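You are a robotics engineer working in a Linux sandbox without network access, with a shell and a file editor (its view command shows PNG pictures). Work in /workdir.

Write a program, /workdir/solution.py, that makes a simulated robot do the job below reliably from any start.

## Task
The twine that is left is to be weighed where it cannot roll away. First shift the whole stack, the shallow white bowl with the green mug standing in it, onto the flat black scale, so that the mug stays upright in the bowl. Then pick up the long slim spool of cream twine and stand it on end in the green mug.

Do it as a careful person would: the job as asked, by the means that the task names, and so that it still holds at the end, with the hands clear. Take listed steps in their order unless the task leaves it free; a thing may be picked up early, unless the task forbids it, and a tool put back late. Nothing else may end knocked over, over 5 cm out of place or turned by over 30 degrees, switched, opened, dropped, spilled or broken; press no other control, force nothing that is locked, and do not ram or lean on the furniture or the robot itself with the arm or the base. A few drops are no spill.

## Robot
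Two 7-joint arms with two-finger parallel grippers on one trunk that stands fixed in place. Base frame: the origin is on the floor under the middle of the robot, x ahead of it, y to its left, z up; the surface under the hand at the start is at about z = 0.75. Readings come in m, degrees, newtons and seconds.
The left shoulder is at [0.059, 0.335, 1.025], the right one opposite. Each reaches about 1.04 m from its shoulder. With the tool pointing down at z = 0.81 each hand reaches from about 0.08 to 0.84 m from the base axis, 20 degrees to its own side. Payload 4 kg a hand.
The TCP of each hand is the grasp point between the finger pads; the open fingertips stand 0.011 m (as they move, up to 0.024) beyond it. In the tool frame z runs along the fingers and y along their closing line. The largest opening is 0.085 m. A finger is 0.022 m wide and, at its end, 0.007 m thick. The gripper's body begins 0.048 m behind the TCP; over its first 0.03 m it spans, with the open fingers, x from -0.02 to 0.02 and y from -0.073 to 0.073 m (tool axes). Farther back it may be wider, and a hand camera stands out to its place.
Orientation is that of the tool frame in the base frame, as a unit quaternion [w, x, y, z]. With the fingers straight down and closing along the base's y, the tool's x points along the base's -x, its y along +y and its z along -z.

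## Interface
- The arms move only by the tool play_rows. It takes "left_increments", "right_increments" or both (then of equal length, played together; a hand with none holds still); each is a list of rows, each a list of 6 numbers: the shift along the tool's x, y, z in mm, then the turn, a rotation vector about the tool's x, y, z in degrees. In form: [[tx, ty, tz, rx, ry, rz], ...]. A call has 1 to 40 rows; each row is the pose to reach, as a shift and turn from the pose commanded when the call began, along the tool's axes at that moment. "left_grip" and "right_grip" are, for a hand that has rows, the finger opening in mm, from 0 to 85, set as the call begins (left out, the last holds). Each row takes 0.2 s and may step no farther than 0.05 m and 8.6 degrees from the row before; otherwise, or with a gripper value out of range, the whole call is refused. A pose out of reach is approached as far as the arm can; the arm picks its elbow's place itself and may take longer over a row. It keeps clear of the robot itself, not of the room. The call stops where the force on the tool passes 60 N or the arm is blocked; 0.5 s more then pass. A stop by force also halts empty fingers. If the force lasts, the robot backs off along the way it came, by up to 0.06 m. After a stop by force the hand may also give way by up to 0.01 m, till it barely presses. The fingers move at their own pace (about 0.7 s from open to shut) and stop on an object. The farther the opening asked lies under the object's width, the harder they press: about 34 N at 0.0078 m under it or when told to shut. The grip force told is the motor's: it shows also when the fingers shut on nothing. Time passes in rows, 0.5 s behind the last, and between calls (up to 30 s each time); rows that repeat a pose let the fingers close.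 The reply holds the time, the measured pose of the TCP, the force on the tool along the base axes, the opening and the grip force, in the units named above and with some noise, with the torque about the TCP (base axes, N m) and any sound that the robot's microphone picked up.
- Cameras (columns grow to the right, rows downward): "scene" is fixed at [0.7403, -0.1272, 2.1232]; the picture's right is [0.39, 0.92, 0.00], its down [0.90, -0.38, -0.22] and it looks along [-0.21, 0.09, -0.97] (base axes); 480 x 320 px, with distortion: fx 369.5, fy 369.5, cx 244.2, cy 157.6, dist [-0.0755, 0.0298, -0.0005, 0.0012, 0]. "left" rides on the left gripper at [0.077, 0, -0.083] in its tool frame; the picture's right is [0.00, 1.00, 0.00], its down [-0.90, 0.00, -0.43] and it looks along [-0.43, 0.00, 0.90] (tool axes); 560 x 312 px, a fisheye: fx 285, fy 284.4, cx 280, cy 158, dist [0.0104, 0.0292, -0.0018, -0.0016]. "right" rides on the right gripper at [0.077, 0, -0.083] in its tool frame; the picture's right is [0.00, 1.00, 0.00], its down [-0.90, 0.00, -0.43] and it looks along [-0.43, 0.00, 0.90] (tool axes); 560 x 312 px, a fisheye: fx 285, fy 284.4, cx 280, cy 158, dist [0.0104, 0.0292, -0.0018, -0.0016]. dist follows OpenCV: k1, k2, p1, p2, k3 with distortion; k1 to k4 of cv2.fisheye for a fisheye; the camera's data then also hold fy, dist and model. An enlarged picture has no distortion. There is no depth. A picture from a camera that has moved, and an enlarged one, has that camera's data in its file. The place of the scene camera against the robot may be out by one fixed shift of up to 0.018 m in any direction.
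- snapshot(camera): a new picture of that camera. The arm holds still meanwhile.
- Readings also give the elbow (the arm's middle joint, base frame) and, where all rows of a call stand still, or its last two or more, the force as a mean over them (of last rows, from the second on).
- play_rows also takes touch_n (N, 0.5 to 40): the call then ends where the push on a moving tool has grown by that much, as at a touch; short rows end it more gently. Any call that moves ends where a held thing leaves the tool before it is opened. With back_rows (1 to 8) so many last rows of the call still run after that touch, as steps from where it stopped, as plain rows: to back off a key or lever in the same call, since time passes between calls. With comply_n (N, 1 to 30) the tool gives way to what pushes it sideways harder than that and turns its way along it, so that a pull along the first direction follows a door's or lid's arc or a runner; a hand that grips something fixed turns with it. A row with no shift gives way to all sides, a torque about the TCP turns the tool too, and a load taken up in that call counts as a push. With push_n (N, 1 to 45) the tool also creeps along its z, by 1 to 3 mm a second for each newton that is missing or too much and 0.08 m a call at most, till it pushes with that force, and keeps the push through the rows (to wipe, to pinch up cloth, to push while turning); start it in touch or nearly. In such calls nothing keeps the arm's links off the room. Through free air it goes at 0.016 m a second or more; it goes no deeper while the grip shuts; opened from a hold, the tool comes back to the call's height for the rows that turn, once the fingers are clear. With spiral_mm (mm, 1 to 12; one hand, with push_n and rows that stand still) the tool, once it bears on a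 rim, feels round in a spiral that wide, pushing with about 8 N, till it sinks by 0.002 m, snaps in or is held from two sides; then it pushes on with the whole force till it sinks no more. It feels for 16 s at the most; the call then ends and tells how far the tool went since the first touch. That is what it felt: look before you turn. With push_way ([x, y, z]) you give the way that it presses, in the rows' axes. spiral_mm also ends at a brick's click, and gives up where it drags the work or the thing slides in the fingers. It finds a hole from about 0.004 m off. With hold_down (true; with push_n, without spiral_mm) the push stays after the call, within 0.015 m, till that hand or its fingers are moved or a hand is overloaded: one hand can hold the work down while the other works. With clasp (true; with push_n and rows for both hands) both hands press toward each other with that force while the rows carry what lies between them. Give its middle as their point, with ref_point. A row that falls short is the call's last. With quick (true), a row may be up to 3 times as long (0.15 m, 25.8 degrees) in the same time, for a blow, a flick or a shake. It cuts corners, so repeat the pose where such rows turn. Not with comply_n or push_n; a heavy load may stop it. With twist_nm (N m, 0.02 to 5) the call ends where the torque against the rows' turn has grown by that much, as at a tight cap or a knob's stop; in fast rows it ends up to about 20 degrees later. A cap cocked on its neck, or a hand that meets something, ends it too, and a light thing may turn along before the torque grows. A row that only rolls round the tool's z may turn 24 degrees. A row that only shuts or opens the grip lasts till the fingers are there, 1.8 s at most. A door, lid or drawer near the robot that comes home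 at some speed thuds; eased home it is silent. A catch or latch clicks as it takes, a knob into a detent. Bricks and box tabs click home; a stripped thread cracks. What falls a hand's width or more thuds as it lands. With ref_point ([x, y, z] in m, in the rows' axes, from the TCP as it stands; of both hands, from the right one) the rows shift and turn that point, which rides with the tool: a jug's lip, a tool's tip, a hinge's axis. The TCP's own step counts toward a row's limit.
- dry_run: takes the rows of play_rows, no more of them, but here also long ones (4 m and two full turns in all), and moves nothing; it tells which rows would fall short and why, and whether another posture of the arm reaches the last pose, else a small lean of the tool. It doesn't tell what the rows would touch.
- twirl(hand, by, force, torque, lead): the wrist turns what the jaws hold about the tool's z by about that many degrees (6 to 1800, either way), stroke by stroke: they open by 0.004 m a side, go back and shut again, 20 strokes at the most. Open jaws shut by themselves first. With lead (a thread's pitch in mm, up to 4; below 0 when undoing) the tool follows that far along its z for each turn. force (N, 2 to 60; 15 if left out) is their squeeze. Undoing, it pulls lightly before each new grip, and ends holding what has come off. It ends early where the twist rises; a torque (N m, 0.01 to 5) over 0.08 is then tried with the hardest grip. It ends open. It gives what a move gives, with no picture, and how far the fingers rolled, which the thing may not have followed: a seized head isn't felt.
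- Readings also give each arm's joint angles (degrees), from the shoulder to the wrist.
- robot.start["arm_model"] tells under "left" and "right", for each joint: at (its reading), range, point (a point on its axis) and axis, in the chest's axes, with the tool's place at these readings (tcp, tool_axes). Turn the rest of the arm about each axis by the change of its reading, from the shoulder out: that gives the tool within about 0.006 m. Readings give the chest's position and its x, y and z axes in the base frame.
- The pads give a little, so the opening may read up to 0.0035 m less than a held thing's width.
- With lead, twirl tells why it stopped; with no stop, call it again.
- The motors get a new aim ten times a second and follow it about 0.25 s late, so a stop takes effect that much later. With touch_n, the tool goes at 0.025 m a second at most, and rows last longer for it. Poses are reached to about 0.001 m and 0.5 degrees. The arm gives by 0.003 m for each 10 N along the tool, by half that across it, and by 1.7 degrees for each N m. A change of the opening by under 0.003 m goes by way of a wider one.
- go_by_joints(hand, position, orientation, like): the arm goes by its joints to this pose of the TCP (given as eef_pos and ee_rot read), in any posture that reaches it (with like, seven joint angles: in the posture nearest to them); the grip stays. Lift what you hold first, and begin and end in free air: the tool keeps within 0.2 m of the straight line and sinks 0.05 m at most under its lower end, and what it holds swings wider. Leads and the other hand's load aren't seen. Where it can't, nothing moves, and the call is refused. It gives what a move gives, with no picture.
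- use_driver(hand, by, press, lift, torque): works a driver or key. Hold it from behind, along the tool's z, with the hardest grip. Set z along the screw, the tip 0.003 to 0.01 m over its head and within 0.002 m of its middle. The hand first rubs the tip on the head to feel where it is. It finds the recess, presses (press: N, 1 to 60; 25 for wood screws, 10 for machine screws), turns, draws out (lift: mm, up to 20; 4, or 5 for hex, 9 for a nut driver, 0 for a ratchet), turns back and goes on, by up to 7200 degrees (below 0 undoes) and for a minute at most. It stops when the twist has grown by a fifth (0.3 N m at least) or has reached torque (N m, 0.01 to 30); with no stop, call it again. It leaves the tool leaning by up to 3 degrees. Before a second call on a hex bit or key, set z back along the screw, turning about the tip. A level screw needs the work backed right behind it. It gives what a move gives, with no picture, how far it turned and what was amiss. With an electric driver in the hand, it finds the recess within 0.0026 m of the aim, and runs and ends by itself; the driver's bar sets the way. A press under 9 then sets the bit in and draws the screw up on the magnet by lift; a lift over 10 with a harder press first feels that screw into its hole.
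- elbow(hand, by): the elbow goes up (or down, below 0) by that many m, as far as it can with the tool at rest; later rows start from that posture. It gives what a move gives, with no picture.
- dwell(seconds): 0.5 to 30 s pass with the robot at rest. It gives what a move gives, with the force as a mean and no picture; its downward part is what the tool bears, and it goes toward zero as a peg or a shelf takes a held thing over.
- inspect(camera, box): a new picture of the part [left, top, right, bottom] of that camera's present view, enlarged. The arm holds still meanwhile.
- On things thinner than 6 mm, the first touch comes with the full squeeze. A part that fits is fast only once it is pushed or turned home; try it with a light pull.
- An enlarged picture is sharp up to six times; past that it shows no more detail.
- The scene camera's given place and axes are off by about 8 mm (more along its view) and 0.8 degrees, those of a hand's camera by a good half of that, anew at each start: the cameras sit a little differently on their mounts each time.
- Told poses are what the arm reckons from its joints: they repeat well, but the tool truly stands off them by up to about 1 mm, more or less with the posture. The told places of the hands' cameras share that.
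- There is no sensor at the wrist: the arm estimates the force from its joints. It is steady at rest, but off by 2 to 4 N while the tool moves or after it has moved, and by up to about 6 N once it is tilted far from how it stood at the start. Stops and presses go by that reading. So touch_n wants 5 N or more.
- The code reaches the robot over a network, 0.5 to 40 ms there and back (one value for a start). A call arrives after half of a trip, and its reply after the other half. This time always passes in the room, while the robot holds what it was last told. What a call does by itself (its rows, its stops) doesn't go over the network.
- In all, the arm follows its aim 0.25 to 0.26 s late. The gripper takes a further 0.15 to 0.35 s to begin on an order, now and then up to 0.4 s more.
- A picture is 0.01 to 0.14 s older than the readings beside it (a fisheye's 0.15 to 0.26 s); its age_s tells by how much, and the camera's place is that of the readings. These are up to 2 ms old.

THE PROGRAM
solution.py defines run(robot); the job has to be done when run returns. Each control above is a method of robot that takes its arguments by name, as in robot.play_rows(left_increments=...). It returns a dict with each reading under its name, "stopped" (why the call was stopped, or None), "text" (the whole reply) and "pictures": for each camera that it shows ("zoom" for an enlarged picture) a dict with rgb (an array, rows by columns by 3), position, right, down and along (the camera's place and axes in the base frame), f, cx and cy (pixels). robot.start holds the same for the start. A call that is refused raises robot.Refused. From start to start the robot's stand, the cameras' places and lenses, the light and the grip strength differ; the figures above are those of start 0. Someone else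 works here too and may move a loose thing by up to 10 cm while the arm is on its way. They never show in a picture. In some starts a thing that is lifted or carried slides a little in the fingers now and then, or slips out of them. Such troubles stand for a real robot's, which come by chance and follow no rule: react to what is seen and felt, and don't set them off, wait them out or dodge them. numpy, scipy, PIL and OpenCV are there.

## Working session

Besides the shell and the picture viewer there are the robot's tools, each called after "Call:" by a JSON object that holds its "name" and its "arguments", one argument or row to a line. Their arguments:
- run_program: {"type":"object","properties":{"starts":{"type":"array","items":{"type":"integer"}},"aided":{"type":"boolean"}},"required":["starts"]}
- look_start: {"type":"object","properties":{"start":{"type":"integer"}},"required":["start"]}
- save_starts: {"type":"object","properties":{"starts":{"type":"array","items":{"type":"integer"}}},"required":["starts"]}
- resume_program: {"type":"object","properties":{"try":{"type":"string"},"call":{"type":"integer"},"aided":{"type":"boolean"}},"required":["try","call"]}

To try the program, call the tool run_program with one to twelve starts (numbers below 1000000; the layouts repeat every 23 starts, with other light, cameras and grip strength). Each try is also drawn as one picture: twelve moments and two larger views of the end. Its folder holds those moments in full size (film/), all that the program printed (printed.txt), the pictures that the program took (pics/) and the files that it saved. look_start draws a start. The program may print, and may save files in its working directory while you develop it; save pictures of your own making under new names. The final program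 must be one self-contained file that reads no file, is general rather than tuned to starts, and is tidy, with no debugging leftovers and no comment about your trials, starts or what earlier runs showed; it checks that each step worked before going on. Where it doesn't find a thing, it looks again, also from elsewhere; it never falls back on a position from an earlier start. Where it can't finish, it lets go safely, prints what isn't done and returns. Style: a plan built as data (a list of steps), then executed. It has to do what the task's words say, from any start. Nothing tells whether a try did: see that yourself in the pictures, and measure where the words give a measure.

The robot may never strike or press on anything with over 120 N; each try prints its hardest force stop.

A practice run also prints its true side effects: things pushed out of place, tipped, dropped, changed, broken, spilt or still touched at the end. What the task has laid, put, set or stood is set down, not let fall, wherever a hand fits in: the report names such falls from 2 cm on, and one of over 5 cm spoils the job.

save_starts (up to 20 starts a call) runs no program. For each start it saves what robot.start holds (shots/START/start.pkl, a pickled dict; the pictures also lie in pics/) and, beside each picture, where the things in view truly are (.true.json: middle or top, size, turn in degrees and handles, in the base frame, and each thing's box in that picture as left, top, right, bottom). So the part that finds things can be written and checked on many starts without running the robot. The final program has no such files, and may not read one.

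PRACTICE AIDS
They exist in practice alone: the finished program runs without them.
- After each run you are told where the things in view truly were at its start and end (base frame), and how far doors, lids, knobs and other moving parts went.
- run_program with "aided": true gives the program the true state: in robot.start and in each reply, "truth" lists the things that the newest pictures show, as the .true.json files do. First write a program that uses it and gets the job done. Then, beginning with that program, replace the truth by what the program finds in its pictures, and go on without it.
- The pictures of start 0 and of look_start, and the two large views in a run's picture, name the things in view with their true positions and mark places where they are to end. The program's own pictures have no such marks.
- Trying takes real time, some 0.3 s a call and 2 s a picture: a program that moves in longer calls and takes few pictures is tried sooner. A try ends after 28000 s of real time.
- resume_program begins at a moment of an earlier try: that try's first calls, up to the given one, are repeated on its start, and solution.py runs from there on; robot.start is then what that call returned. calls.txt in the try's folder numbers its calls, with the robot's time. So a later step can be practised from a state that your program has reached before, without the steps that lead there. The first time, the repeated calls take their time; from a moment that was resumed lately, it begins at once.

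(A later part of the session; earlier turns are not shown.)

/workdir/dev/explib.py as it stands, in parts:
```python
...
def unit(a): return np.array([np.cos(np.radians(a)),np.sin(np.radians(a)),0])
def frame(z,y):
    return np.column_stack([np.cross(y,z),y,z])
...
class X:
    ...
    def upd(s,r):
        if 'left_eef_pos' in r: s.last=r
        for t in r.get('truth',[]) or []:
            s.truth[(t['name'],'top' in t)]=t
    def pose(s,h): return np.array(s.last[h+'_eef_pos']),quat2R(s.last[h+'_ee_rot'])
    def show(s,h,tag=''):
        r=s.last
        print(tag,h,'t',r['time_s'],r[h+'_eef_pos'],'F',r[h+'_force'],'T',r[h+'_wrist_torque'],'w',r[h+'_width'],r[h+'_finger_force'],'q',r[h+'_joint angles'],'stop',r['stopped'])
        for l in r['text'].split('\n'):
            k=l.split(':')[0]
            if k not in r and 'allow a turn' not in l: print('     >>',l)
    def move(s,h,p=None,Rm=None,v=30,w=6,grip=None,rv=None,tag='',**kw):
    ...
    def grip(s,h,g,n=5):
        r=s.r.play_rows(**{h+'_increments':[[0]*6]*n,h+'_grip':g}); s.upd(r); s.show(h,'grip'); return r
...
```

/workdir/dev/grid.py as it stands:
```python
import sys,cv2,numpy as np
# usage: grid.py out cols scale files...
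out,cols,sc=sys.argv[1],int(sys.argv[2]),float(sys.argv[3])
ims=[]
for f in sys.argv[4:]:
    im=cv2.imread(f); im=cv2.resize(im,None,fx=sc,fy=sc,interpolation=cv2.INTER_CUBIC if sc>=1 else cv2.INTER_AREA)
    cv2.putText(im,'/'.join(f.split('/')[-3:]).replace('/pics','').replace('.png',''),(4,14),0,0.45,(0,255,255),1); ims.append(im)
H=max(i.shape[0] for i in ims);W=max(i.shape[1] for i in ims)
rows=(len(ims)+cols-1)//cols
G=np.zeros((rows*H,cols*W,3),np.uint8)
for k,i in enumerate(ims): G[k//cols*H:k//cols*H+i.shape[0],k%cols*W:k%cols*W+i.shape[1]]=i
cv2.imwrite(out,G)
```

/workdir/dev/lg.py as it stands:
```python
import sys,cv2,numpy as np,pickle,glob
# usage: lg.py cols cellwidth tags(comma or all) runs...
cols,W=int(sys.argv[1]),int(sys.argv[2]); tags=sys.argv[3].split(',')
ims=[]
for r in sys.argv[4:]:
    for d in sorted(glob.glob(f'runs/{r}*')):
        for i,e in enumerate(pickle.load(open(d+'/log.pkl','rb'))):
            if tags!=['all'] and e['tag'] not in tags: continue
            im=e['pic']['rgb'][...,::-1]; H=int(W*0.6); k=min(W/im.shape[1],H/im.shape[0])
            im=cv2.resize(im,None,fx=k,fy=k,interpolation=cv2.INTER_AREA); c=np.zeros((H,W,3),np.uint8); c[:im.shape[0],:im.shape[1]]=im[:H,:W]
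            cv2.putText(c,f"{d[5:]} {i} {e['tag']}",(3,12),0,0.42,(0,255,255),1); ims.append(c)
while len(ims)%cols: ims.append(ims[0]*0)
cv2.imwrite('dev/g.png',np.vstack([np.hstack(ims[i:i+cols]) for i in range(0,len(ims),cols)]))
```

```bash
cd /workdir; grep DRY runs/008_start2/printed.txt | cut -c1-700; cat > dev/tl.py <<'E'
import sys,pickle,glob,numpy as np
from scipy.spatial.transform import Rotation as R
# prints changes of truth that are not explained by the hand
for r in sys.argv[1:]:
  for d in sorted(glob.glob(f'runs/{r}')):
    print('==',d); prev={}
    for e in pickle.load(open(d+'/log.pkl','rb')):
        s=e['state']; p=np.array(s['left_eef_pos']); q=s['left_ee_rot']; Rm=R.from_quat([*q[1:],q[0]]).as_matrix()
        T={t['name']:t for t in e['truth'] or [] if 'centre' in t}
        out=[]
        if 'mug' in T and 'bead dish' in T:
            v=np.round((np.array(T['mug']['centre'])-T['bead dish']['centre'])*1000)
            if 'mb' not in prev or np.abs(v-prev['mb']).max()>2: out.append(f'mug-bowl {v}'); prev['mb']=v
        for n in('bead dish','twine spool','cord scale'):
            if n not in T: continue
            c=np.array(T[n]['centre']); held=s['left_finger_force']>8 and np.linalg.norm(c-p)<0.13 and n!='cord scale' and (n=='bead dish')==(s['left_width']<0.02)
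            v=np.round((Rm.T@(c-p) if held else c)*1000); k=(held,v)
            if n not in prev or (prev[n][0]!=held and held) or (prev[n][0]==held and np.abs(prev[n][1]-v).max()>2.5):
                if n in prev: out.append(f"{n} {'inhand' if held else 'world'} {v} yaw {T[n]['yaw']} tilt {T[n]['tilt']}")
                prev[n]=k
            elif prev[n][0]!=held: prev[n]=k
        if out: print('  ',e['tag'],s['time_s'],'w',s['left_width'],s['left_finger_force'],'|','; '.join(out))
E
python3 dev/tl.py '008*'
```

```text
DRY {'stopped': None, 'text': 'every row is in reach', 'every row is in reach': '', 'pictures': {}}
DRY {'stopped': None, 'text': 'left hand would fall short: row 2 (row 2: joint 4 at its end (1 is at the shoulder); short by 0.38 m and 0.0 degrees; no clear posture reaches the last pose from here)', 'left hand would fall short': 'row 2 (row 2: joint 4 at its end (1 is at the shoulder); short by 0.38 m and 0.0 degrees; no clear posture reaches the last pose from here)', 'pictures': {}}
DRY {'stopped': None, 'text': 'left hand would fall short: row 2 (row 2: joint 6, 7 at its end (1 is at the shoulder); short by 0.002 m and 17.0 degrees; another posture of the arm reaches the last pose)', 'left hand would fall short': 'row 2 (row 2: joint 6, 7 at its end (1 is at the shoulder); short by 0.002 m and 17.0 degrees; another posture of the arm reaches the last pose)', 'pictures': {}}
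== runs/008_start10
   over 18.7 w 0.0852 0.2 | mug-bowl [  0. -18.  35.]
   bowl_held 34.5 w 0.006 29.1 | bead dish inhand [ 0. 59. 60.] yaw -90.0 tilt 0
   spool_held 79.6 w 0.0396 30.3 | twine spool inhand [32. -0. 44.] yaw -124.0 tilt 90
== runs/008_start11
   over 19.3 w 0.0853 0.0 | mug-bowl [  0. -18.  35.]
   bowl_held 35.0 w 0.0059 37.1 | bead dish inhand [-0. 61. 59.] yaw -90.0 tilt 0
   bowl_half 40.3 w 0.0065 37.5 | bead dish inhand [ 0. 58. 66.] yaw -88.0 tilt 2
   spool_held 83.3 w 0.0397 37.7 | twine spool inhand [30.  1. 43.] yaw -124.0 tilt 90
== runs/008_start12
   over 20.1 w 0.0852 0.1 | mug-bowl [  0. -18.  35.]
   bowl_held 36.2 w 0.006 39.2 | bead dish inhand [ 0. 59. 60.] yaw -90.0 tilt 0
   spool_held 81.8 w 0.0393 40.0 | twine spool inhand [32.  1. 43.] yaw -123.0 tilt 90
== runs/008_start13
   over 17.8 w 0.0853 0.1 | mug-bowl [  0. -18.  35.]
   bowl_held 33.5 w 0.006 34.2 | bead dish inhand [ 0. 60. 59.] yaw -90.0 tilt 0
   spool_held 81.4 w 0.0392 34.7 | twine spool inhand [31.  1. 42.] yaw -123.0 tilt 90
== runs/008_start2
   over 18.4 w 0.0851 0.0 | mug-bowl [  0. -18.  35.]
   bowl_held 34.3 w 0.0059 32.4 | bead dish inhand [ 0. 60. 59.] yaw -90.0 tilt 0
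   spool_held 82.8 w 0.0403 33.0 | twine spool inhand [29.  1. 45.] yaw 70.0 tilt 90
   hang_obs 100.5 w 0.0392 33.1 | twine spool inhand [31.  1. 42.] yaw 88.0 tilt 179
== runs/008_start3
   over 19.5 w 0.0852 0.0 | mug-bowl [  0. -18.  35.]
   bowl_held 35.9 w 0.006 34.9 | bead dish inhand [ 0. 60. 59.] yaw -90.0 tilt 0
   bowl_up 38.8 w 0.0077 35.9 | mug-bowl [  0. -40.  29.]; bead dish inhand [-0. 52. 76.] yaw -90.0 tilt 9
   bowl_over 50.9 w 0.006 35.0 | mug-bowl [  0. -35.  36.]; bead dish inhand [-0. 59. 70.] yaw -90.0 tilt 0
   spool_held 86.1 w 0.0396 36.0 | twine spool inhand [32.  1. 43.] yaw -123.0 tilt 90
== runs/008_start4
   over 18.3 w 0.0853 0.1 | mug-bowl [  0. -18.  35.]
   bowl_held 34.2 w 0.0059 41.2 | bead dish inhand [-0. 60. 60.] yaw -90.0 tilt 0
   spool_held 79.1 w 0.0387 40.8 | twine spool inhand [31.  1. 43.] yaw -124.0 tilt 90
== runs/008_start5
   over 18.6 w 0.0851 0.0 | mug-bowl [  0. -18.  35.]
   bowl_held 35.1 w 0.006 34.2 | bead dish inhand [-0. 60. 59.] yaw -90.0 tilt 0
   spool_held 84.5 w 0.0391 35.1 | twine spool inhand [34.  2. 43.] yaw -124.0 tilt 90
== runs/008_start6
   over 20.3 w 0.0853 0.1 | mug-bowl [  0. -18.  35.]
   bowl_held 36.9 w 0.0059 41.9 | bead dish inhand [ 0. 60. 59.] yaw -90.0 tilt 0
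   spool_held 87.5 w 0.04 42.9 | twine spool inhand [28.  0. 45.] yaw 60.0 tilt 90
   spool_high 93.4 w 0.0391 43.1 | twine spool inhand [31.  1. 43.] yaw -121.0 tilt 90
== runs/008_start7
   over 17.9 w 0.0853 0.1 | mug-bowl [  0. -18.  35.]
   bowl_held 34.1 w 0.006 40.3 | bead dish inhand [ 0. 59. 59.] yaw -90.0 tilt 0
   bowl_up 37.0 w 0.008 40.9 | mug-bowl [ -3. -41.  29.]; bead dish inhand [ 1. 51. 74.] yaw -89.0 tilt 10
   bowl_over 49.0 w 0.0065 40.1 | mug-bowl [ -3. -35.  34.]; bead dish inhand [ 1. 58. 68.] yaw -90.0 tilt 2
   spool_held 84.0 w 0.04 41.1 | twine spool inhand [29.  1. 45.] yaw 59.0 tilt 90
   spool_up 86.4 w 0.0393 41.3 | twine spool inhand [32.  1. 44.] yaw -119.0 tilt 90
== runs/008_start8
   over 18.2 w 0.0851 0.0 | mug-bowl [  0. -18.  35.]
   bowl_held 34.4 w 0.0059 36.6 | bead dish inhand [-0. 60. 60.] yaw -90.0 tilt 0
   bowl_over 48.5 w 0.0063 36.2 | bead dish inhand [-0. 59. 66.] yaw -89.0 tilt 1
   spool_held 83.4 w 0.0392 36.5 | twine spool inhand [31.  1. 43.] yaw -123.0 tilt 90
== runs/008_start9
   over 20.6 w 0.0851 0.1 | mug-bowl [  0. -18.  35.]
   bowl_held 36.6 w 0.0059 34.5 | bead dish inhand [-1. 60. 60.] yaw -90.0 tilt 0
   bowl_up 38.8 w 0.0064 34.2 | bead dish inhand [-2. 58. 64.] yaw -92.0 tilt 2
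   spool_held 82.4 w 0.0396 34.8 | twine spool inhand [32.  2. 44.] yaw -123.0 tilt 90
```

```bash
cd /workdir; for s in 3 7; do grep -A14 "pic bowl_near" runs/008_start$s/printed.txt | sed -e "s/('twine spool'[^)]*), //; s/('cord scale'[^)]*)//; s/ q \[[^]]*\]//" | cut -c1-220; echo; done; grep -E "pic (done|in) " runs/008_start*/printed.txt | sed -E "s/.*start([0-9]+).*pic (done|in) .*('twine spool'[^)]*).*/\1 \2 \3/" | paste - - ; python3 dev/lg.py 4 420 bowl_held,bowl_up,scale_obs,bowl_over 008_start3 008_start7
```

```text
  pic bowl_near [('bead dish', [0.42, -0.1, 0.767], -90.0, 0), ('mug', [0.42, -0.118, 0.802], -90.0, 0), ]
 left t 33.8 [0.4201, -0.0175, 0.784] F [-0.1, 0.6, 1.0] T [-0.01, -0.08, 0.09] w 0.026 0.0 stop None
grip left t 35.9 [0.4201, -0.0179, 0.7843] F [-0.4, 0.4, 0.1] T [-0.06, -0.14, -0.04] w 0.006 34.9 stop None
  pic bowl_held [('bead dish', [0.42, -0.1, 0.767], -90.0, 0), ('mug', [0.42, -0.118, 0.802], -90.0, 0), ]
 left t 38.8 [0.4198, -0.0174, 0.8137] F [0.2, 0.1, -1.8] T [0.42, -0.06, 0.01] w 0.0077 35.9 stop None
  pic bowl_up [('bead dish', [0.42, -0.102, 0.777], -90.0, 9), ('mug', [0.42, -0.142, 0.806], -92.0, 9), ]
 left t 42.0 [0.4195, 0.146, 0.8124] F [0.2, -0.8, 0.8] T [0.66, -0.27, -0.02] w 0.0077 36.0 stop None
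  pic bowl_half [('bead dish', [0.419, 0.062, 0.776], -90.0, 9), , ('mug', [0.419, 0.022, 0.806], -92.0, 9)]
 right t 47.7 [0.3096, 0.0427, 1.045] F [2.4, -2.3, 0.0] T [-0.09, 0.38, 0.06] w 0.0852 0.1 stop None
  pic scale_obs [('bead dish', [0.419, 0.062, 0.777], -90.0, 9), , ('mug', [0.419, 0.022, 0.807], -92.0, 9)]
 left t 50.9 [0.4179, 0.3145, 0.8105] F [-0.6, -0.2, 0.9] T [0.21, -0.27, -0.01] w 0.006 35.0 stop None
  pic bowl_over [('bead dish', [0.418, 0.227, 0.785], -90.0, 0), , ('mug', [0.418, 0.192, 0.821], -91.0, 0)]
  pic over_obs [('bead dish', [0.418, 0.227, 0.785], -90.0, 0), , ('mug', [0.418, 0.192, 0.821], -91.0, 0)]
 left t 52.7 [0.4181, 0.3149, 0.8095] F [-0.5, 0.5, 1.9] T [0.12, -0.16, -0.05] w 0.006 35.3 stop stopped in row 6 (left hand): the force on the tool changed by as much as was asked; the commanded pose now lies on the ro
grip left t 55.5 [0.4185, 0.3148, 0.808] F [0.8, -0.3, 1.1] T [0.1, -0.04, 0.02] w 0.026 0.0 stop None

  pic bowl_near [('bead dish', [0.42, -0.2, 0.767], -90.0, 0), ('mug', [0.42, -0.218, 0.802], -90.0, 0), ]
 left t 31.9 [0.419, -0.1178, 0.7848] F [3.3, 0.6, 0.2] T [-0.1, 0.31, -0.24] w 0.026 0.1 stop None
grip left t 34.1 [0.42, -0.118, 0.7845] F [3.6, 2.2, 0.6] T [-0.32, 0.51, -0.47] w 0.006 40.3 stop None
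  pic bowl_held [('bead dish', [0.42, -0.2, 0.767], -90.0, 0), ('mug', [0.42, -0.218, 0.802], -90.0, 0), ]
 left t 37.0 [0.4197, -0.1187, 0.8155] F [2.1, 0.0, -5.1] T [0.5, 0.24, -0.35] w 0.008 40.9 stop None
  pic bowl_up [('bead dish', [0.421, -0.201, 0.78], -89.0, 10), ('mug', [0.418, -0.242, 0.809], -90.0, 10), ]
 left t 40.9 [0.4195, 0.0476, 0.812] F [2.6, -0.6, -5.0] T [0.52, 0.06, -0.13] w 0.008 40.8 stop None
  pic bowl_half [('bead dish', [0.42, -0.036, 0.778], -89.0, 8), , ('mug', [0.417, -0.075, 0.809], -91.0, 8)]
 right t 45.7 [0.3112, -0.0571, 1.0433] F [1.0, -1.1, -1.2] T [0.43, -0.04, 0.34] w 0.0853 0.0 stop None
  pic scale_obs [('bead dish', [0.42, -0.036, 0.779], -89.0, 8), , ('mug', [0.418, -0.075, 0.809], -91.0, 8)]
 left t 49.0 [0.4175, 0.214, 0.8119] F [3.4, -1.5, -3.1] T [0.49, 0.18, -0.32] w 0.0065 40.1 stop None
  pic bowl_over [('bead dish', [0.418, 0.128, 0.787], -90.0, 2), , ('mug', [0.415, 0.093, 0.821], -91.0, 2)]
  pic over_obs [('bead dish', [0.418, 0.128, 0.787], -90.0, 2), , ('mug', [0.415, 0.093, 0.821], -91.0, 2)]
 left t 51.2 [0.418, 0.2144, 0.8072] F [2.8, 0.7, -4.6] T [0.22, 0.41, -0.35] w 0.006 40.5 stop stopped in row 8 (left hand): the force on the tool changed by as much as was asked; the commanded pose now lies on the row'
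grip left t 53.1 [0.4173, 0.2137, 0.8075] F [3.0, 0.2, -1.5] T [-0.22, 0.38, -0.26] w 0.026 0.0 stop None

10 in 'twine spool', [0.418, 0.13, 0.856], 94.0, 179	10 done 'twine spool', [0.42, 0.13, 0.856], 99.0, 180
11 in 'twine spool', [0.419, 0.18, 0.856], 84.0, 179	11 done 'twine spool', [0.422, 0.181, 0.856], 93.0, 180
12 in 'twine spool', [0.419, 0.23, 0.856], 94.0, 179	12 done 'twine spool', [0.422, 0.229, 0.856], 100.0, 180
13 in 'twine spool', [0.417, 0.129, 0.856], 84.0, 179	13 done 'twine spool', [0.42, 0.129, 0.856], 91.0, 180
2 in 'twine spool', [0.419, 0.18, 0.856], 87.0, 179	2 done 'twine spool', [0.42, 0.182, 0.856], 94.0, 180
3 in 'twine spool', [0.42, 0.21, 0.856], 94.0, 180	3 done 'twine spool', [0.423, 0.21, 0.856], 100.0, 180
4 in 'twine spool', [0.419, 0.13, 0.856], 85.0, 179	4 done 'twine spool', [0.422, 0.131, 0.856], 94.0, 180
5 in 'twine spool', [0.417, 0.18, 0.856], 86.0, 179	5 done 'twine spool', [0.415, 0.168, 0.855], 95.0, 165
6 in 'twine spool', [0.417, 0.231, 0.856], 92.0, 179	6 done 'twine spool', [0.419, 0.231, 0.856], 98.0, 180
7 in 'twine spool', [0.417, 0.112, 0.856], 94.0, 180	7 done 'twine spool', [0.419, 0.113, 0.856], 98.0, 180
8 in 'twine spool', [0.421, 0.177, 0.856], 85.0, 179	8 done 'twine spool', [0.423, 0.177, 0.856], 89.0, 180
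9 in 'twine spool', [0.417, 0.23, 0.856], 89.0, 178	9 done 'twine spool', [0.418, 0.233, 0.856], 96.0, 180
```

View /workdir/dev/g.png

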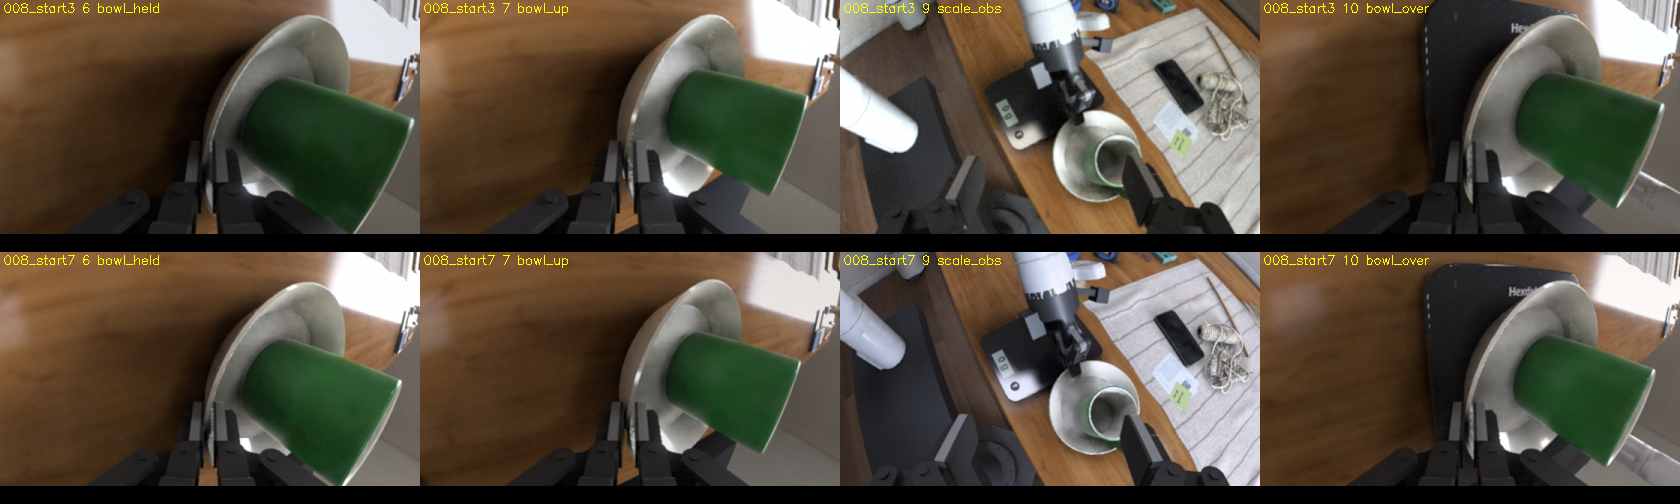

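```bash
cd /workdir
python3 dev/lg.py 4 420 above_zoom,in,done,done_zoom 008_start5 008_start2 008_start6 008_start10
```

```text
(no output)
```

View /workdir/dev/g.png

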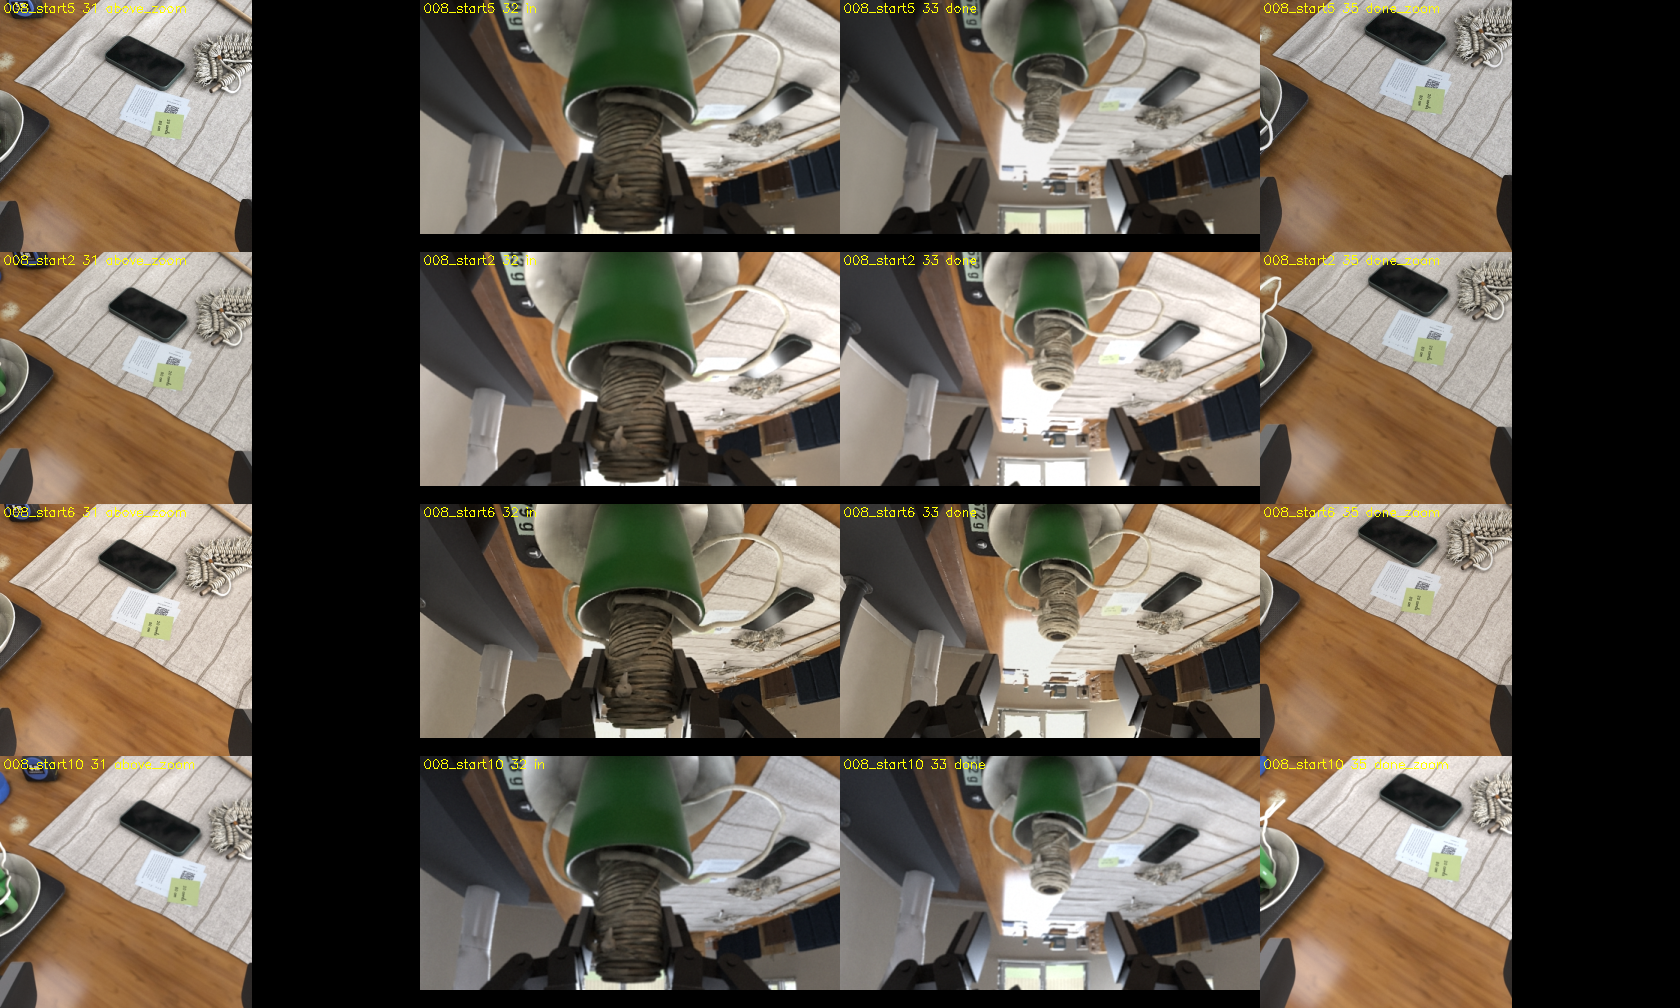

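```bash
cd /workdir; cat >> dev/explib.py <<'E'
CAM=np.array([0.077,0,-0.083]); CA=np.degrees(np.arctan2(0.4315,0.9022))
def pitched(az,t):
    a=unit(az); t=np.radians(t)
    z=a*np.sin(t)-K*np.cos(t); xx=a*np.cos(t)+K*np.sin(t)
    return frame(z,np.cross(z,xx))
def viewpose(target,az,dist,slant=0,up=8):
    los=unit(az)*np.sin(np.radians(slant))-K*np.cos(np.radians(slant))
    Rm=pitched(az,slant+CA-up)
    return np.array(target)-los*dist-Rm@CAM,Rm
def Rz(a): return R.from_euler('z',a,degrees=True).as_matrix()
def rim(c,az,side,back=0.002,tilt=33):
    u=unit(az); t=np.radians(tilt)
    z=-u*np.sin(t)-K*np.cos(t); y=side*(u*np.cos(t)-K*np.sin(t))
    return np.array(c)+K*0.033+u*0.081-z*back,frame(z,y)
def both(x,paths,grip=None,tag='',**kw):
    a={}
    for h,path in paths.items():
        p0,R0=x.pose(h)
        a[h+'_increments']=[list(np.r_[R0.T@(p-p0)*1000,R.from_matrix(R0.T@Rm).as_rotvec(degrees=True)]) for p,Rm in path]
        if grip is not None: a[h+'_grip']=grip
    r=x.r.play_rows(**a,**kw); x.upd(r)
    for h in paths: x.show(h,tag)
    return r
def rigid(x,c,d,turn,n,**kw):
    u=(np.arange(n)+1)/n; u=u*u*(3-2*u); P={}
    for h in('left','right'):
        p0,R0=x.pose(h); P[h]=[(c+d*a+Rz(turn*a)@(p0-c),Rz(turn*a)@R0) for a in u]
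    return both(x,P,**kw)
E
cat > dev/e5.py <<'E'
def run(robot):
    x=X(robot); log=[]
    def T(n,top=False): return x.truth[(n,top)]
    def keep(tag,r):
        for c,p in r['pictures'].items():
            log.append(dict(tag=tag,cam=c,pic=p,truth=r.get('truth'),state={k:v for k,v in x.last.items() if k not in('pictures','text','truth','arm_model')}))
        print('  pic',tag,[(t['name'],t['centre'],t.get('yaw'),t.get('tilt')) for t in r.get('truth',[]) if t['name'] in('bead dish','mug','twine spool') and 'centre' in t])
    def snap(tag,c): return keep(tag,x.snap(c))
    def zoom(tag,c,box): return keep(tag,x.zoom(c,[int(b) for b in box]))
    try:
        x.move('right',[0.45,-0.42,1.12])
        x.move('right',rv=np.array([0,0,170.]),w=8); snap('park','right')
        x.move('left',rv=np.array([0,0,-160.]),w=8)
        x.move('left',*viewpose([0.45,0.0,0.75],-30,0.5)); snap('over','left')
        b=np.array(T('bead dish')['centre']); b[2]=0.75
        x.move('left',*viewpose(b,-45,0.33)); snap('bowl','left')
        G={'left':rim(b,122,-1),'right':rim(b,-58,1)}
        for h in G:
            p,Rm=G[h]; x.move(h,p-Rm[:,2]*0.11,Rm); snap('bowl_pre',h)
        both(x,{h:[(G[h][0]-G[h][1][:,2]*s,G[h][1]) for s in np.linspace(0.1,0.04,7)] for h in G},grip=26)
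        for h in G: snap('bowl_near',h)
        both(x,{h:[(G[h][0]-G[h][1][:,2]*s,G[h][1]) for s in np.linspace(0.036,0.0,10)] for h in G},touch_n=8)
        both(x,{h:[x.pose(h)]*5 for h in G},grip=0,tag='shut')
        for h in G: snap('bowl_held',h)
        rigid(x,b,K*0.028,0,10,tag='up'); snap('bowl_up','right')
        pan=np.array(T('cord scale pan',True)['top']); d=pan-b; d[2]=0; c=b+K*0.028
        rigid(x,c,d*0.4,-8,16,tag='half'); c=c+d*0.4
        for h in G: snap('bowl_half',h)
        rigid(x,c,d*0.6,-10,22,tag='over'); c=c+d*0.6
        for h in G: snap('bowl_over',h)
        rigid(x,c,-K*0.016,0,12,tag='down',touch_n=5); snap('bowl_down','right')
        both(x,{h:[x.pose(h)]*5 for h in G},grip=26,tag='open')
        both(x,{h:[(x.pose(h)[0]-x.pose(h)[1][:,2]*s,x.pose(h)[1]) for s in np.linspace(0.005,0.11,12)] for h in G})
        for h in G: snap('bowl_left',h)
        x.move('right',[0.5,-0.3,1.1],pitched(10,25),grip=85)
        x.move('left',x.pose('left')[0]+K*0.1,grip=85)
        b=np.array(T('bead dish')['centre'])
        x.move('left',*viewpose(b,-20,0.33)); snap('stack','left')
        x.move('left',*viewpose([0.78,0,0.75],-25,0.45,15)); snap('far','left')
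        zoom('far_zoom','left',[160,0,400,240])
        sp=T('twine spool'); c=np.array(sp['centre']); ya=(sp['yaw']-90+110)%180-110; a=unit(ya)
        x.move('left',*viewpose(c,ya,0.27,20)); zoom('spool_zoom','left',[170,8,390,228])
        Rs=pitched(ya,52); zs=Rs[:,2]; g=c-a*0.052+K*0.005
        x.move('left',g-zs*0.12,Rs,grip=64); zoom('spool_pre_zoom','left',[170,0,390,220])
        x.move('left',g-zs*0.045,Rs); zoom('spool_near_zoom','left',[160,0,400,240])
        x.move('left',g,Rs,v=8,touch_n=6)
        x.grip('left',0); snap('spool_held','left')
        for k in range(4):
            if not x.move('left',g+K*0.06,Rs,v=10)['stopped']: break
        snap('spool_up','left')
        x.move('left',g+K*0.24-a*0.05,Rs,v=20); snap('spool_high','left')
        m=np.array(T('mug',True)['top'])
        Rv=pitched(120,-38)
        x.move('left',[m[0]+0.16,m[1]-0.02,1.04],pitched(35,-5),v=20)
        x.move('left',[m[0]+0.12,m[1],1.04],Rv,v=20); snap('spool_vert','left')
        x.move('right',*viewpose([m[0]+0.06,m[1],0.93],72,0.33,55,0)); zoom('hang_zoom','right',[160,10,400,250])
        for k in range(2):
            m=np.array(T('mug',True)['top']); c=np.array(T('twine spool')['centre'])
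            x.move('left',x.pose('left')[0]+np.array([m[0],m[1],0.965])-c-Rv[:,0]*[0.004,0.004,0],Rv,v=15); snap('above','left')
        snap('above_obs','right'); zoom('above_zoom','right',[130,20,370,260])
        x.move('left',x.pose('left')[0]-K*0.125,Rv,v=6,touch_n=5); snap('in','left')
        x.grip('left',70)
        x.move('left',x.pose('left')[0]-Rv[:,2]*0.1,Rv,v=10); zoom('done_own','left',[180,0,380,200]); zoom('done_zoom','right',[130,50,370,290])
    finally:
        pickle.dump(log,open('log.pkl','wb')); print('\n'*3000)
E
cat dev/explib.py dev/e5.py > solution.py
```

```text
(no output)
```

Call:
{"name": "run_program", "arguments": {
  "starts": [3,7,8,11],
  "aided": true
}}

```text
start 3: the program ran to its end; ended at 121 s after 70 calls; force stops 0; side effects: none; picture: runs/009_start3/film.png
truly, at the start (base frame, m): bead dish middle [0.42, -0.1, 0.767], turned -90.0 degrees; cord scale pan top [0.418, 0.23, 0.768], turned -90.0 degrees; twine spool middle [0.836, 0.03, 0.77], turned 56.0 degrees; mug top [0.42, -0.1, 0.762], turned -90.0 degrees; mug middle [0.42, -0.118, 0.802], turned -90.0 degrees; cord scale middle [0.4, 0.23, 0.759], turned -90.0 degrees; cord scale tare button middle [0.314, 0.175, 0.769], slid to -0.0 (shut 0.0, open 0.002); green note middle [0.611, -0.021, 0.752], its own corners [[0.626, 0.011, 0.752], [0.579, -0.007, 0.752], [0.597, -0.054, 0.752], [0.644, -0.035, 0.752]], 100% lying open
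truly, at the end (base frame, m): bead dish middle [0.423, 0.23, 0.785], turned -113.0 degrees; twine spool middle [0.426, 0.23, 0.856], turned 119.0 degrees; plaited cord middle [0.452, 0.228, 0.834]; mug middle [0.416, 0.214, 0.82], turned -113.0 degrees; cord scale middle [0.4, 0.23, 0.759], turned -90.0 degrees; cord scale tare button middle [0.314, 0.175, 0.769], slid to -0.0 (shut 0.0, open 0.002); green note middle [0.611, -0.021, 0.752], its own corners [[0.626, 0.011, 0.752], [0.579, -0.007, 0.752], [0.597, -0.054, 0.752], [0.644, -0.035, 0.752]], 100% lying open; knot guide leaflet middle [0.622, 0.011, 0.751], its own corners [[0.654, 0.066, 0.751], [0.58, 0.059, 0.752], [0.591, -0.045, 0.751], [0.664, -0.038, 0.751]], 100% lying open; lesson leaflet middle [0.634, 0.018, 0.752], its own corners [[0.662, 0.075, 0.752], [0.589, 0.064, 0.752], [0.606, -0.04, 0.752], [0.679, -0.028, 0.752]], 100% lying open; masking tape middle [0.61, 0.49, 0.762], turned -90.0 degrees; mobile phone middle [0.715, 0.091, 0.756], turned -96.0 degrees; tape measure middle [0.72, 0.41, 0.783], turned -60.0 degrees; hanger cord middle [0.75, -0.071, 0.764]
truly, parts that move: cord scale tare button slides from 0 (shut) to 2 (open) mm: -0 at the start, -0 to -0 on the way, -0 at the end; dial turns from 0 (shut) to 355 (open) degrees: 0 at the start, 0 to 0 on the way, 0 at the end; phone side button slides from 0 (shut) to 1 (open) mm: -0 at the start, -0 to -0 on the way, -0 at the end; row counter reset key slides from 0 (shut) to 2 (open) mm: -0 at the start, -0 to -0 on the way, -0 at the end; row counter plus key slides from 0 (shut) to 2 (open) mm: -0 at the start, -0 to -0 on the way, -0 at the end

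start 7: the program ran to its end; ended at 106 s after 70 calls; force stops 0; side effects: twine spool was dropped, not set down; picture: runs/009_start7/film.png
truly, at the start (base frame, m): bead dish middle [0.42, -0.2, 0.767], turned -90.0 degrees; cord scale pan top [0.418, 0.13, 0.768], turned -90.0 degrees; twine spool middle [0.836, -0.07, 0.77], turned 56.0 degrees; mug top [0.42, -0.2, 0.762], turned -90.0 degrees; mug middle [0.42, -0.218, 0.802], turned -90.0 degrees; cord scale middle [0.4, 0.13, 0.759], turned -90.0 degrees; cord scale tare button middle [0.314, 0.075, 0.769], slid to -0.0 (shut 0.0, open 0.002); green note middle [0.611, -0.121, 0.752], its own corners [[0.626, -0.089, 0.752], [0.579, -0.107, 0.752], [0.597, -0.154, 0.752], [0.644, -0.136, 0.752]], 100% lying open; knot guide leaflet middle [0.622, -0.09, 0.751], its own corners [[0.654, -0.034, 0.751], [0.58, -0.041, 0.752], [0.591, -0.145, 0.751], [0.664, -0.138, 0.751]], 100% lying open; lesson leaflet middle [0.634, -0.082, 0.752], its own corners [[0.662, -0.025, 0.752], [0.589, -0.036, 0.752], [0.606, -0.14, 0.752], [0.679, -0.128, 0.752]], 100% lying open; mobile phone middle [0.715, -0.009, 0.756], turned -96.0 degrees; hanger cord middle [0.75, -0.171, 0.764]
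truly, at the end (base frame, m): bead dish middle [0.421, 0.129, 0.785], turned -113.0 degrees; twine spool middle [0.588, 0.059, 0.771], turned 110.0 degrees; mug top [0.421, 0.129, 0.78], turned -113.0 degrees; plaited cord middle [0.595, 0.031, 0.766]; mug middle [0.414, 0.112, 0.82], turned -113.0 degrees; mobile phone middle [0.715, -0.009, 0.756], turned -96.0 degrees; lesson leaflet middle [0.634, -0.083, 0.752], its own corners [[0.66, -0.024, 0.752], [0.587, -0.039, 0.752], [0.608, -0.142, 0.752], [0.681, -0.127, 0.752]], 100% lying open; cord scale tare button middle [0.314, 0.075, 0.769], slid to -0.0 (shut 0.0, open 0.002); knot guide leaflet middle [0.622, -0.09, 0.751], its own corners [[0.653, -0.034, 0.751], [0.579, -0.042, 0.752], [0.591, -0.146, 0.751], [0.665, -0.138, 0.751]], 100% lying open; green note middle [0.613, -0.122, 0.752], its own corners [[0.622, -0.088, 0.752], [0.579, -0.113, 0.752], [0.604, -0.156, 0.752], [0.647, -0.132, 0.752]], 100% lying open; cord scale middle [0.4, 0.13, 0.759], turned -90.0 degrees; tassel middle [0.793, -0.123, 0.765], turned -90.0 degrees; tape measure middle [0.72, 0.31, 0.783], turned -60.0 degrees; hanger cord middle [0.75, -0.171, 0.764]; fringed wall hanging middle [0.8, -0.148, 0.76], turned -90.0 degrees; hanger cord middle [0.809, -0.186, 0.766]
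truly, parts that move: cord scale tare button slides from 0 (shut) to 2 (open) mm: -0 at the start, -0 to -0 on the way, -0 at the end; dial turns from 0 (shut) to 355 (open) degrees: 0 at the start, 0 to 0 on the way, 0 at the end; phone side button slides from 0 (shut) to 1 (open) mm: -0 at the start, -0 to -0 on the way, -0 at the end; row counter reset key slides from 0 (shut) to 2 (open) mm: -0 at the start, -0 to -0 on the way, -0 at the end; row counter plus key slides from 0 (shut) to 2 (open) mm: -0 at the start, -0 to -0 on the way, -0 at the end

start 8: the program ran to its end; ended at 120 s after 70 calls; force stops 0; side effects: none; picture: runs/009_start8/film.png
truly, at the start (base frame, m): bead dish middle [0.42, -0.15, 0.767], turned -90.0 degrees; cord scale pan top [0.418, 0.18, 0.768], turned -90.0 degrees; twine spool middle [0.836, -0.02, 0.77], turned 56.0 degrees; mug top [0.42, -0.15, 0.762], turned -90.0 degrees; mug middle [0.42, -0.168, 0.802], turned -90.0 degrees; cord scale middle [0.4, 0.18, 0.759], turned -90.0 degrees; cord scale tare button middle [0.314, 0.125, 0.769], slid to -0.0 (shut 0.0, open 0.002); green note middle [0.611, -0.071, 0.752], its own corners [[0.626, -0.039, 0.752], [0.579, -0.057, 0.752], [0.597, -0.104, 0.752], [0.644, -0.086, 0.752]], 100% lying open; knot guide leaflet middle [0.622, -0.04, 0.751], its own corners [[0.654, 0.016, 0.751], [0.58, 0.009, 0.752], [0.591, -0.095, 0.751], [0.664, -0.088, 0.751]], 100% lying open; lesson leaflet middle [0.634, -0.032, 0.752], its own corners [[0.662, 0.025, 0.752], [0.589, 0.014, 0.752], [0.606, -0.09, 0.752], [0.679, -0.078, 0.752]], 100% lying open; hanger cord middle [0.75, -0.121, 0.764]
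truly, at the end (base frame, m): bead dish middle [0.424, 0.181, 0.785], turned -115.0 degrees; twine spool middle [0.428, 0.18, 0.856], turned 111.0 degrees; plaited cord middle [0.461, 0.185, 0.834]; mug middle [0.416, 0.165, 0.82], turned -115.0 degrees; cord scale middle [0.4, 0.18, 0.759], turned -90.0 degrees; cord scale tare button middle [0.314, 0.125, 0.769], slid to -0.0 (shut 0.0, open 0.002); green note middle [0.611, -0.071, 0.752], its own corners [[0.626, -0.039, 0.752], [0.579, -0.057, 0.752], [0.597, -0.104, 0.752], [0.644, -0.086, 0.752]], 100% lying open; knot guide leaflet middle [0.622, -0.04, 0.751], its own corners [[0.654, 0.016, 0.751], [0.58, 0.009, 0.752], [0.591, -0.095, 0.751], [0.664, -0.088, 0.751]], 100% lying open; lesson leaflet middle [0.634, -0.032, 0.752], its own corners [[0.662, 0.025, 0.752], [0.589, 0.014, 0.752], [0.606, -0.09, 0.752], [0.679, -0.078, 0.752]], 100% lying open; masking tape middle [0.61, 0.44, 0.762], turned -90.0 degrees; mobile phone middle [0.715, 0.041, 0.756], turned -96.0 degrees; tape measure middle [0.72, 0.36, 0.783], turned -60.0 degrees; hanger cord middle [0.75, -0.121, 0.764]
truly, parts that move: cord scale tare button slides from 0 (shut) to 2 (open) mm: -0 at the start, -0 to -0 on the way, -0 at the end; dial turns from 0 (shut) to 355 (open) degrees: 0 at the start, 0 to 0 on the way, 0 at the end; phone side button slides from 0 (shut) to 1 (open) mm: -0 at the start, -0 to -0 on the way, -0 at the end; row counter reset key slides from 0 (shut) to 2 (open) mm: -0 at the start, -0 to -0 on the way, -0 at the end

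start 11: the program ran to its end; ended at 119 s after 70 calls; force stops 0; side effects: none; picture: runs/009_start11/film.png
truly, at the start (base frame, m): bead dish middle [0.42, -0.15, 0.767], turned -90.0 degrees; cord scale pan top [0.418, 0.18, 0.768], turned -90.0 degrees; twine spool middle [0.836, -0.02, 0.77], turned 56.0 degrees; mug top [0.42, -0.15, 0.762], turned -90.0 degrees; cord scale middle [0.4, 0.18, 0.759], turned -90.0 degrees; cord scale tare button middle [0.314, 0.125, 0.769], slid to -0.0 (shut 0.0, open 0.002); mug middle [0.42, -0.168, 0.802], turned -90.0 degrees; knot guide leaflet middle [0.622, -0.039, 0.751], its own corners [[0.654, 0.016, 0.751], [0.58, 0.009, 0.752], [0.591, -0.095, 0.751], [0.664, -0.088, 0.751]], 100% lying open; lesson leaflet middle [0.634, -0.032, 0.752], its own corners [[0.662, 0.025, 0.752], [0.589, 0.014, 0.752], [0.606, -0.09, 0.752], [0.679, -0.078, 0.752]], 100% lying open; green note middle [0.611, -0.071, 0.752], its own corners [[0.626, -0.039, 0.752], [0.579, -0.057, 0.752], [0.597, -0.104, 0.752], [0.644, -0.085, 0.752]], 100% lying open; mobile phone middle [0.715, 0.041, 0.756], turned -96.0 degrees
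truly, at the end (base frame, m): bead dish middle [0.417, 0.181, 0.785], turned -113.0 degrees; twine spool middle [0.42, 0.182, 0.856], turned 113.0 degrees; plaited cord middle [0.454, 0.188, 0.834]; mug middle [0.411, 0.165, 0.82], turned -113.0 degrees; cord scale middle [0.4, 0.18, 0.759], turned -90.0 degrees; cord scale tare button middle [0.314, 0.125, 0.769], slid to -0.0 (shut 0.0, open 0.002); green note middle [0.611, -0.071, 0.752], its own corners [[0.626, -0.039, 0.752], [0.579, -0.057, 0.752], [0.597, -0.104, 0.752], [0.644, -0.085, 0.752]], 100% lying open; knot guide leaflet middle [0.622, -0.039, 0.751], its own corners [[0.654, 0.016, 0.751], [0.58, 0.009, 0.752], [0.591, -0.095, 0.751], [0.664, -0.088, 0.751]], 100% lying open; lesson leaflet middle [0.634, -0.032, 0.752], its own corners [[0.662, 0.025, 0.752], [0.589, 0.014, 0.752], [0.606, -0.09, 0.752], [0.679, -0.078, 0.752]], 100% lying open; masking tape middle [0.61, 0.44, 0.762], turned -90.0 degrees; mobile phone middle [0.715, 0.041, 0.756], turned -96.0 degrees; tape measure middle [0.72, 0.36, 0.783], turned -60.0 degrees; hanger cord middle [0.75, -0.121, 0.764]
truly, parts that move: cord scale tare button slides from 0 (shut) to 2 (open) mm: -0 at the start, -0 to -0 on the way, -0 at the end; dial turns from 0 (shut) to 355 (open) degrees: 0 at the start, 0 to 0 on the way, 0 at the end; phone side button slides from 0 (shut) to 1 (open) mm: -0 at the start, -0 to -0 on the way, -0 at the end; row counter reset key slides from 0 (shut) to 2 (open) mm: -0 at the start, -0 to -0 on the way, -0 at the end
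```

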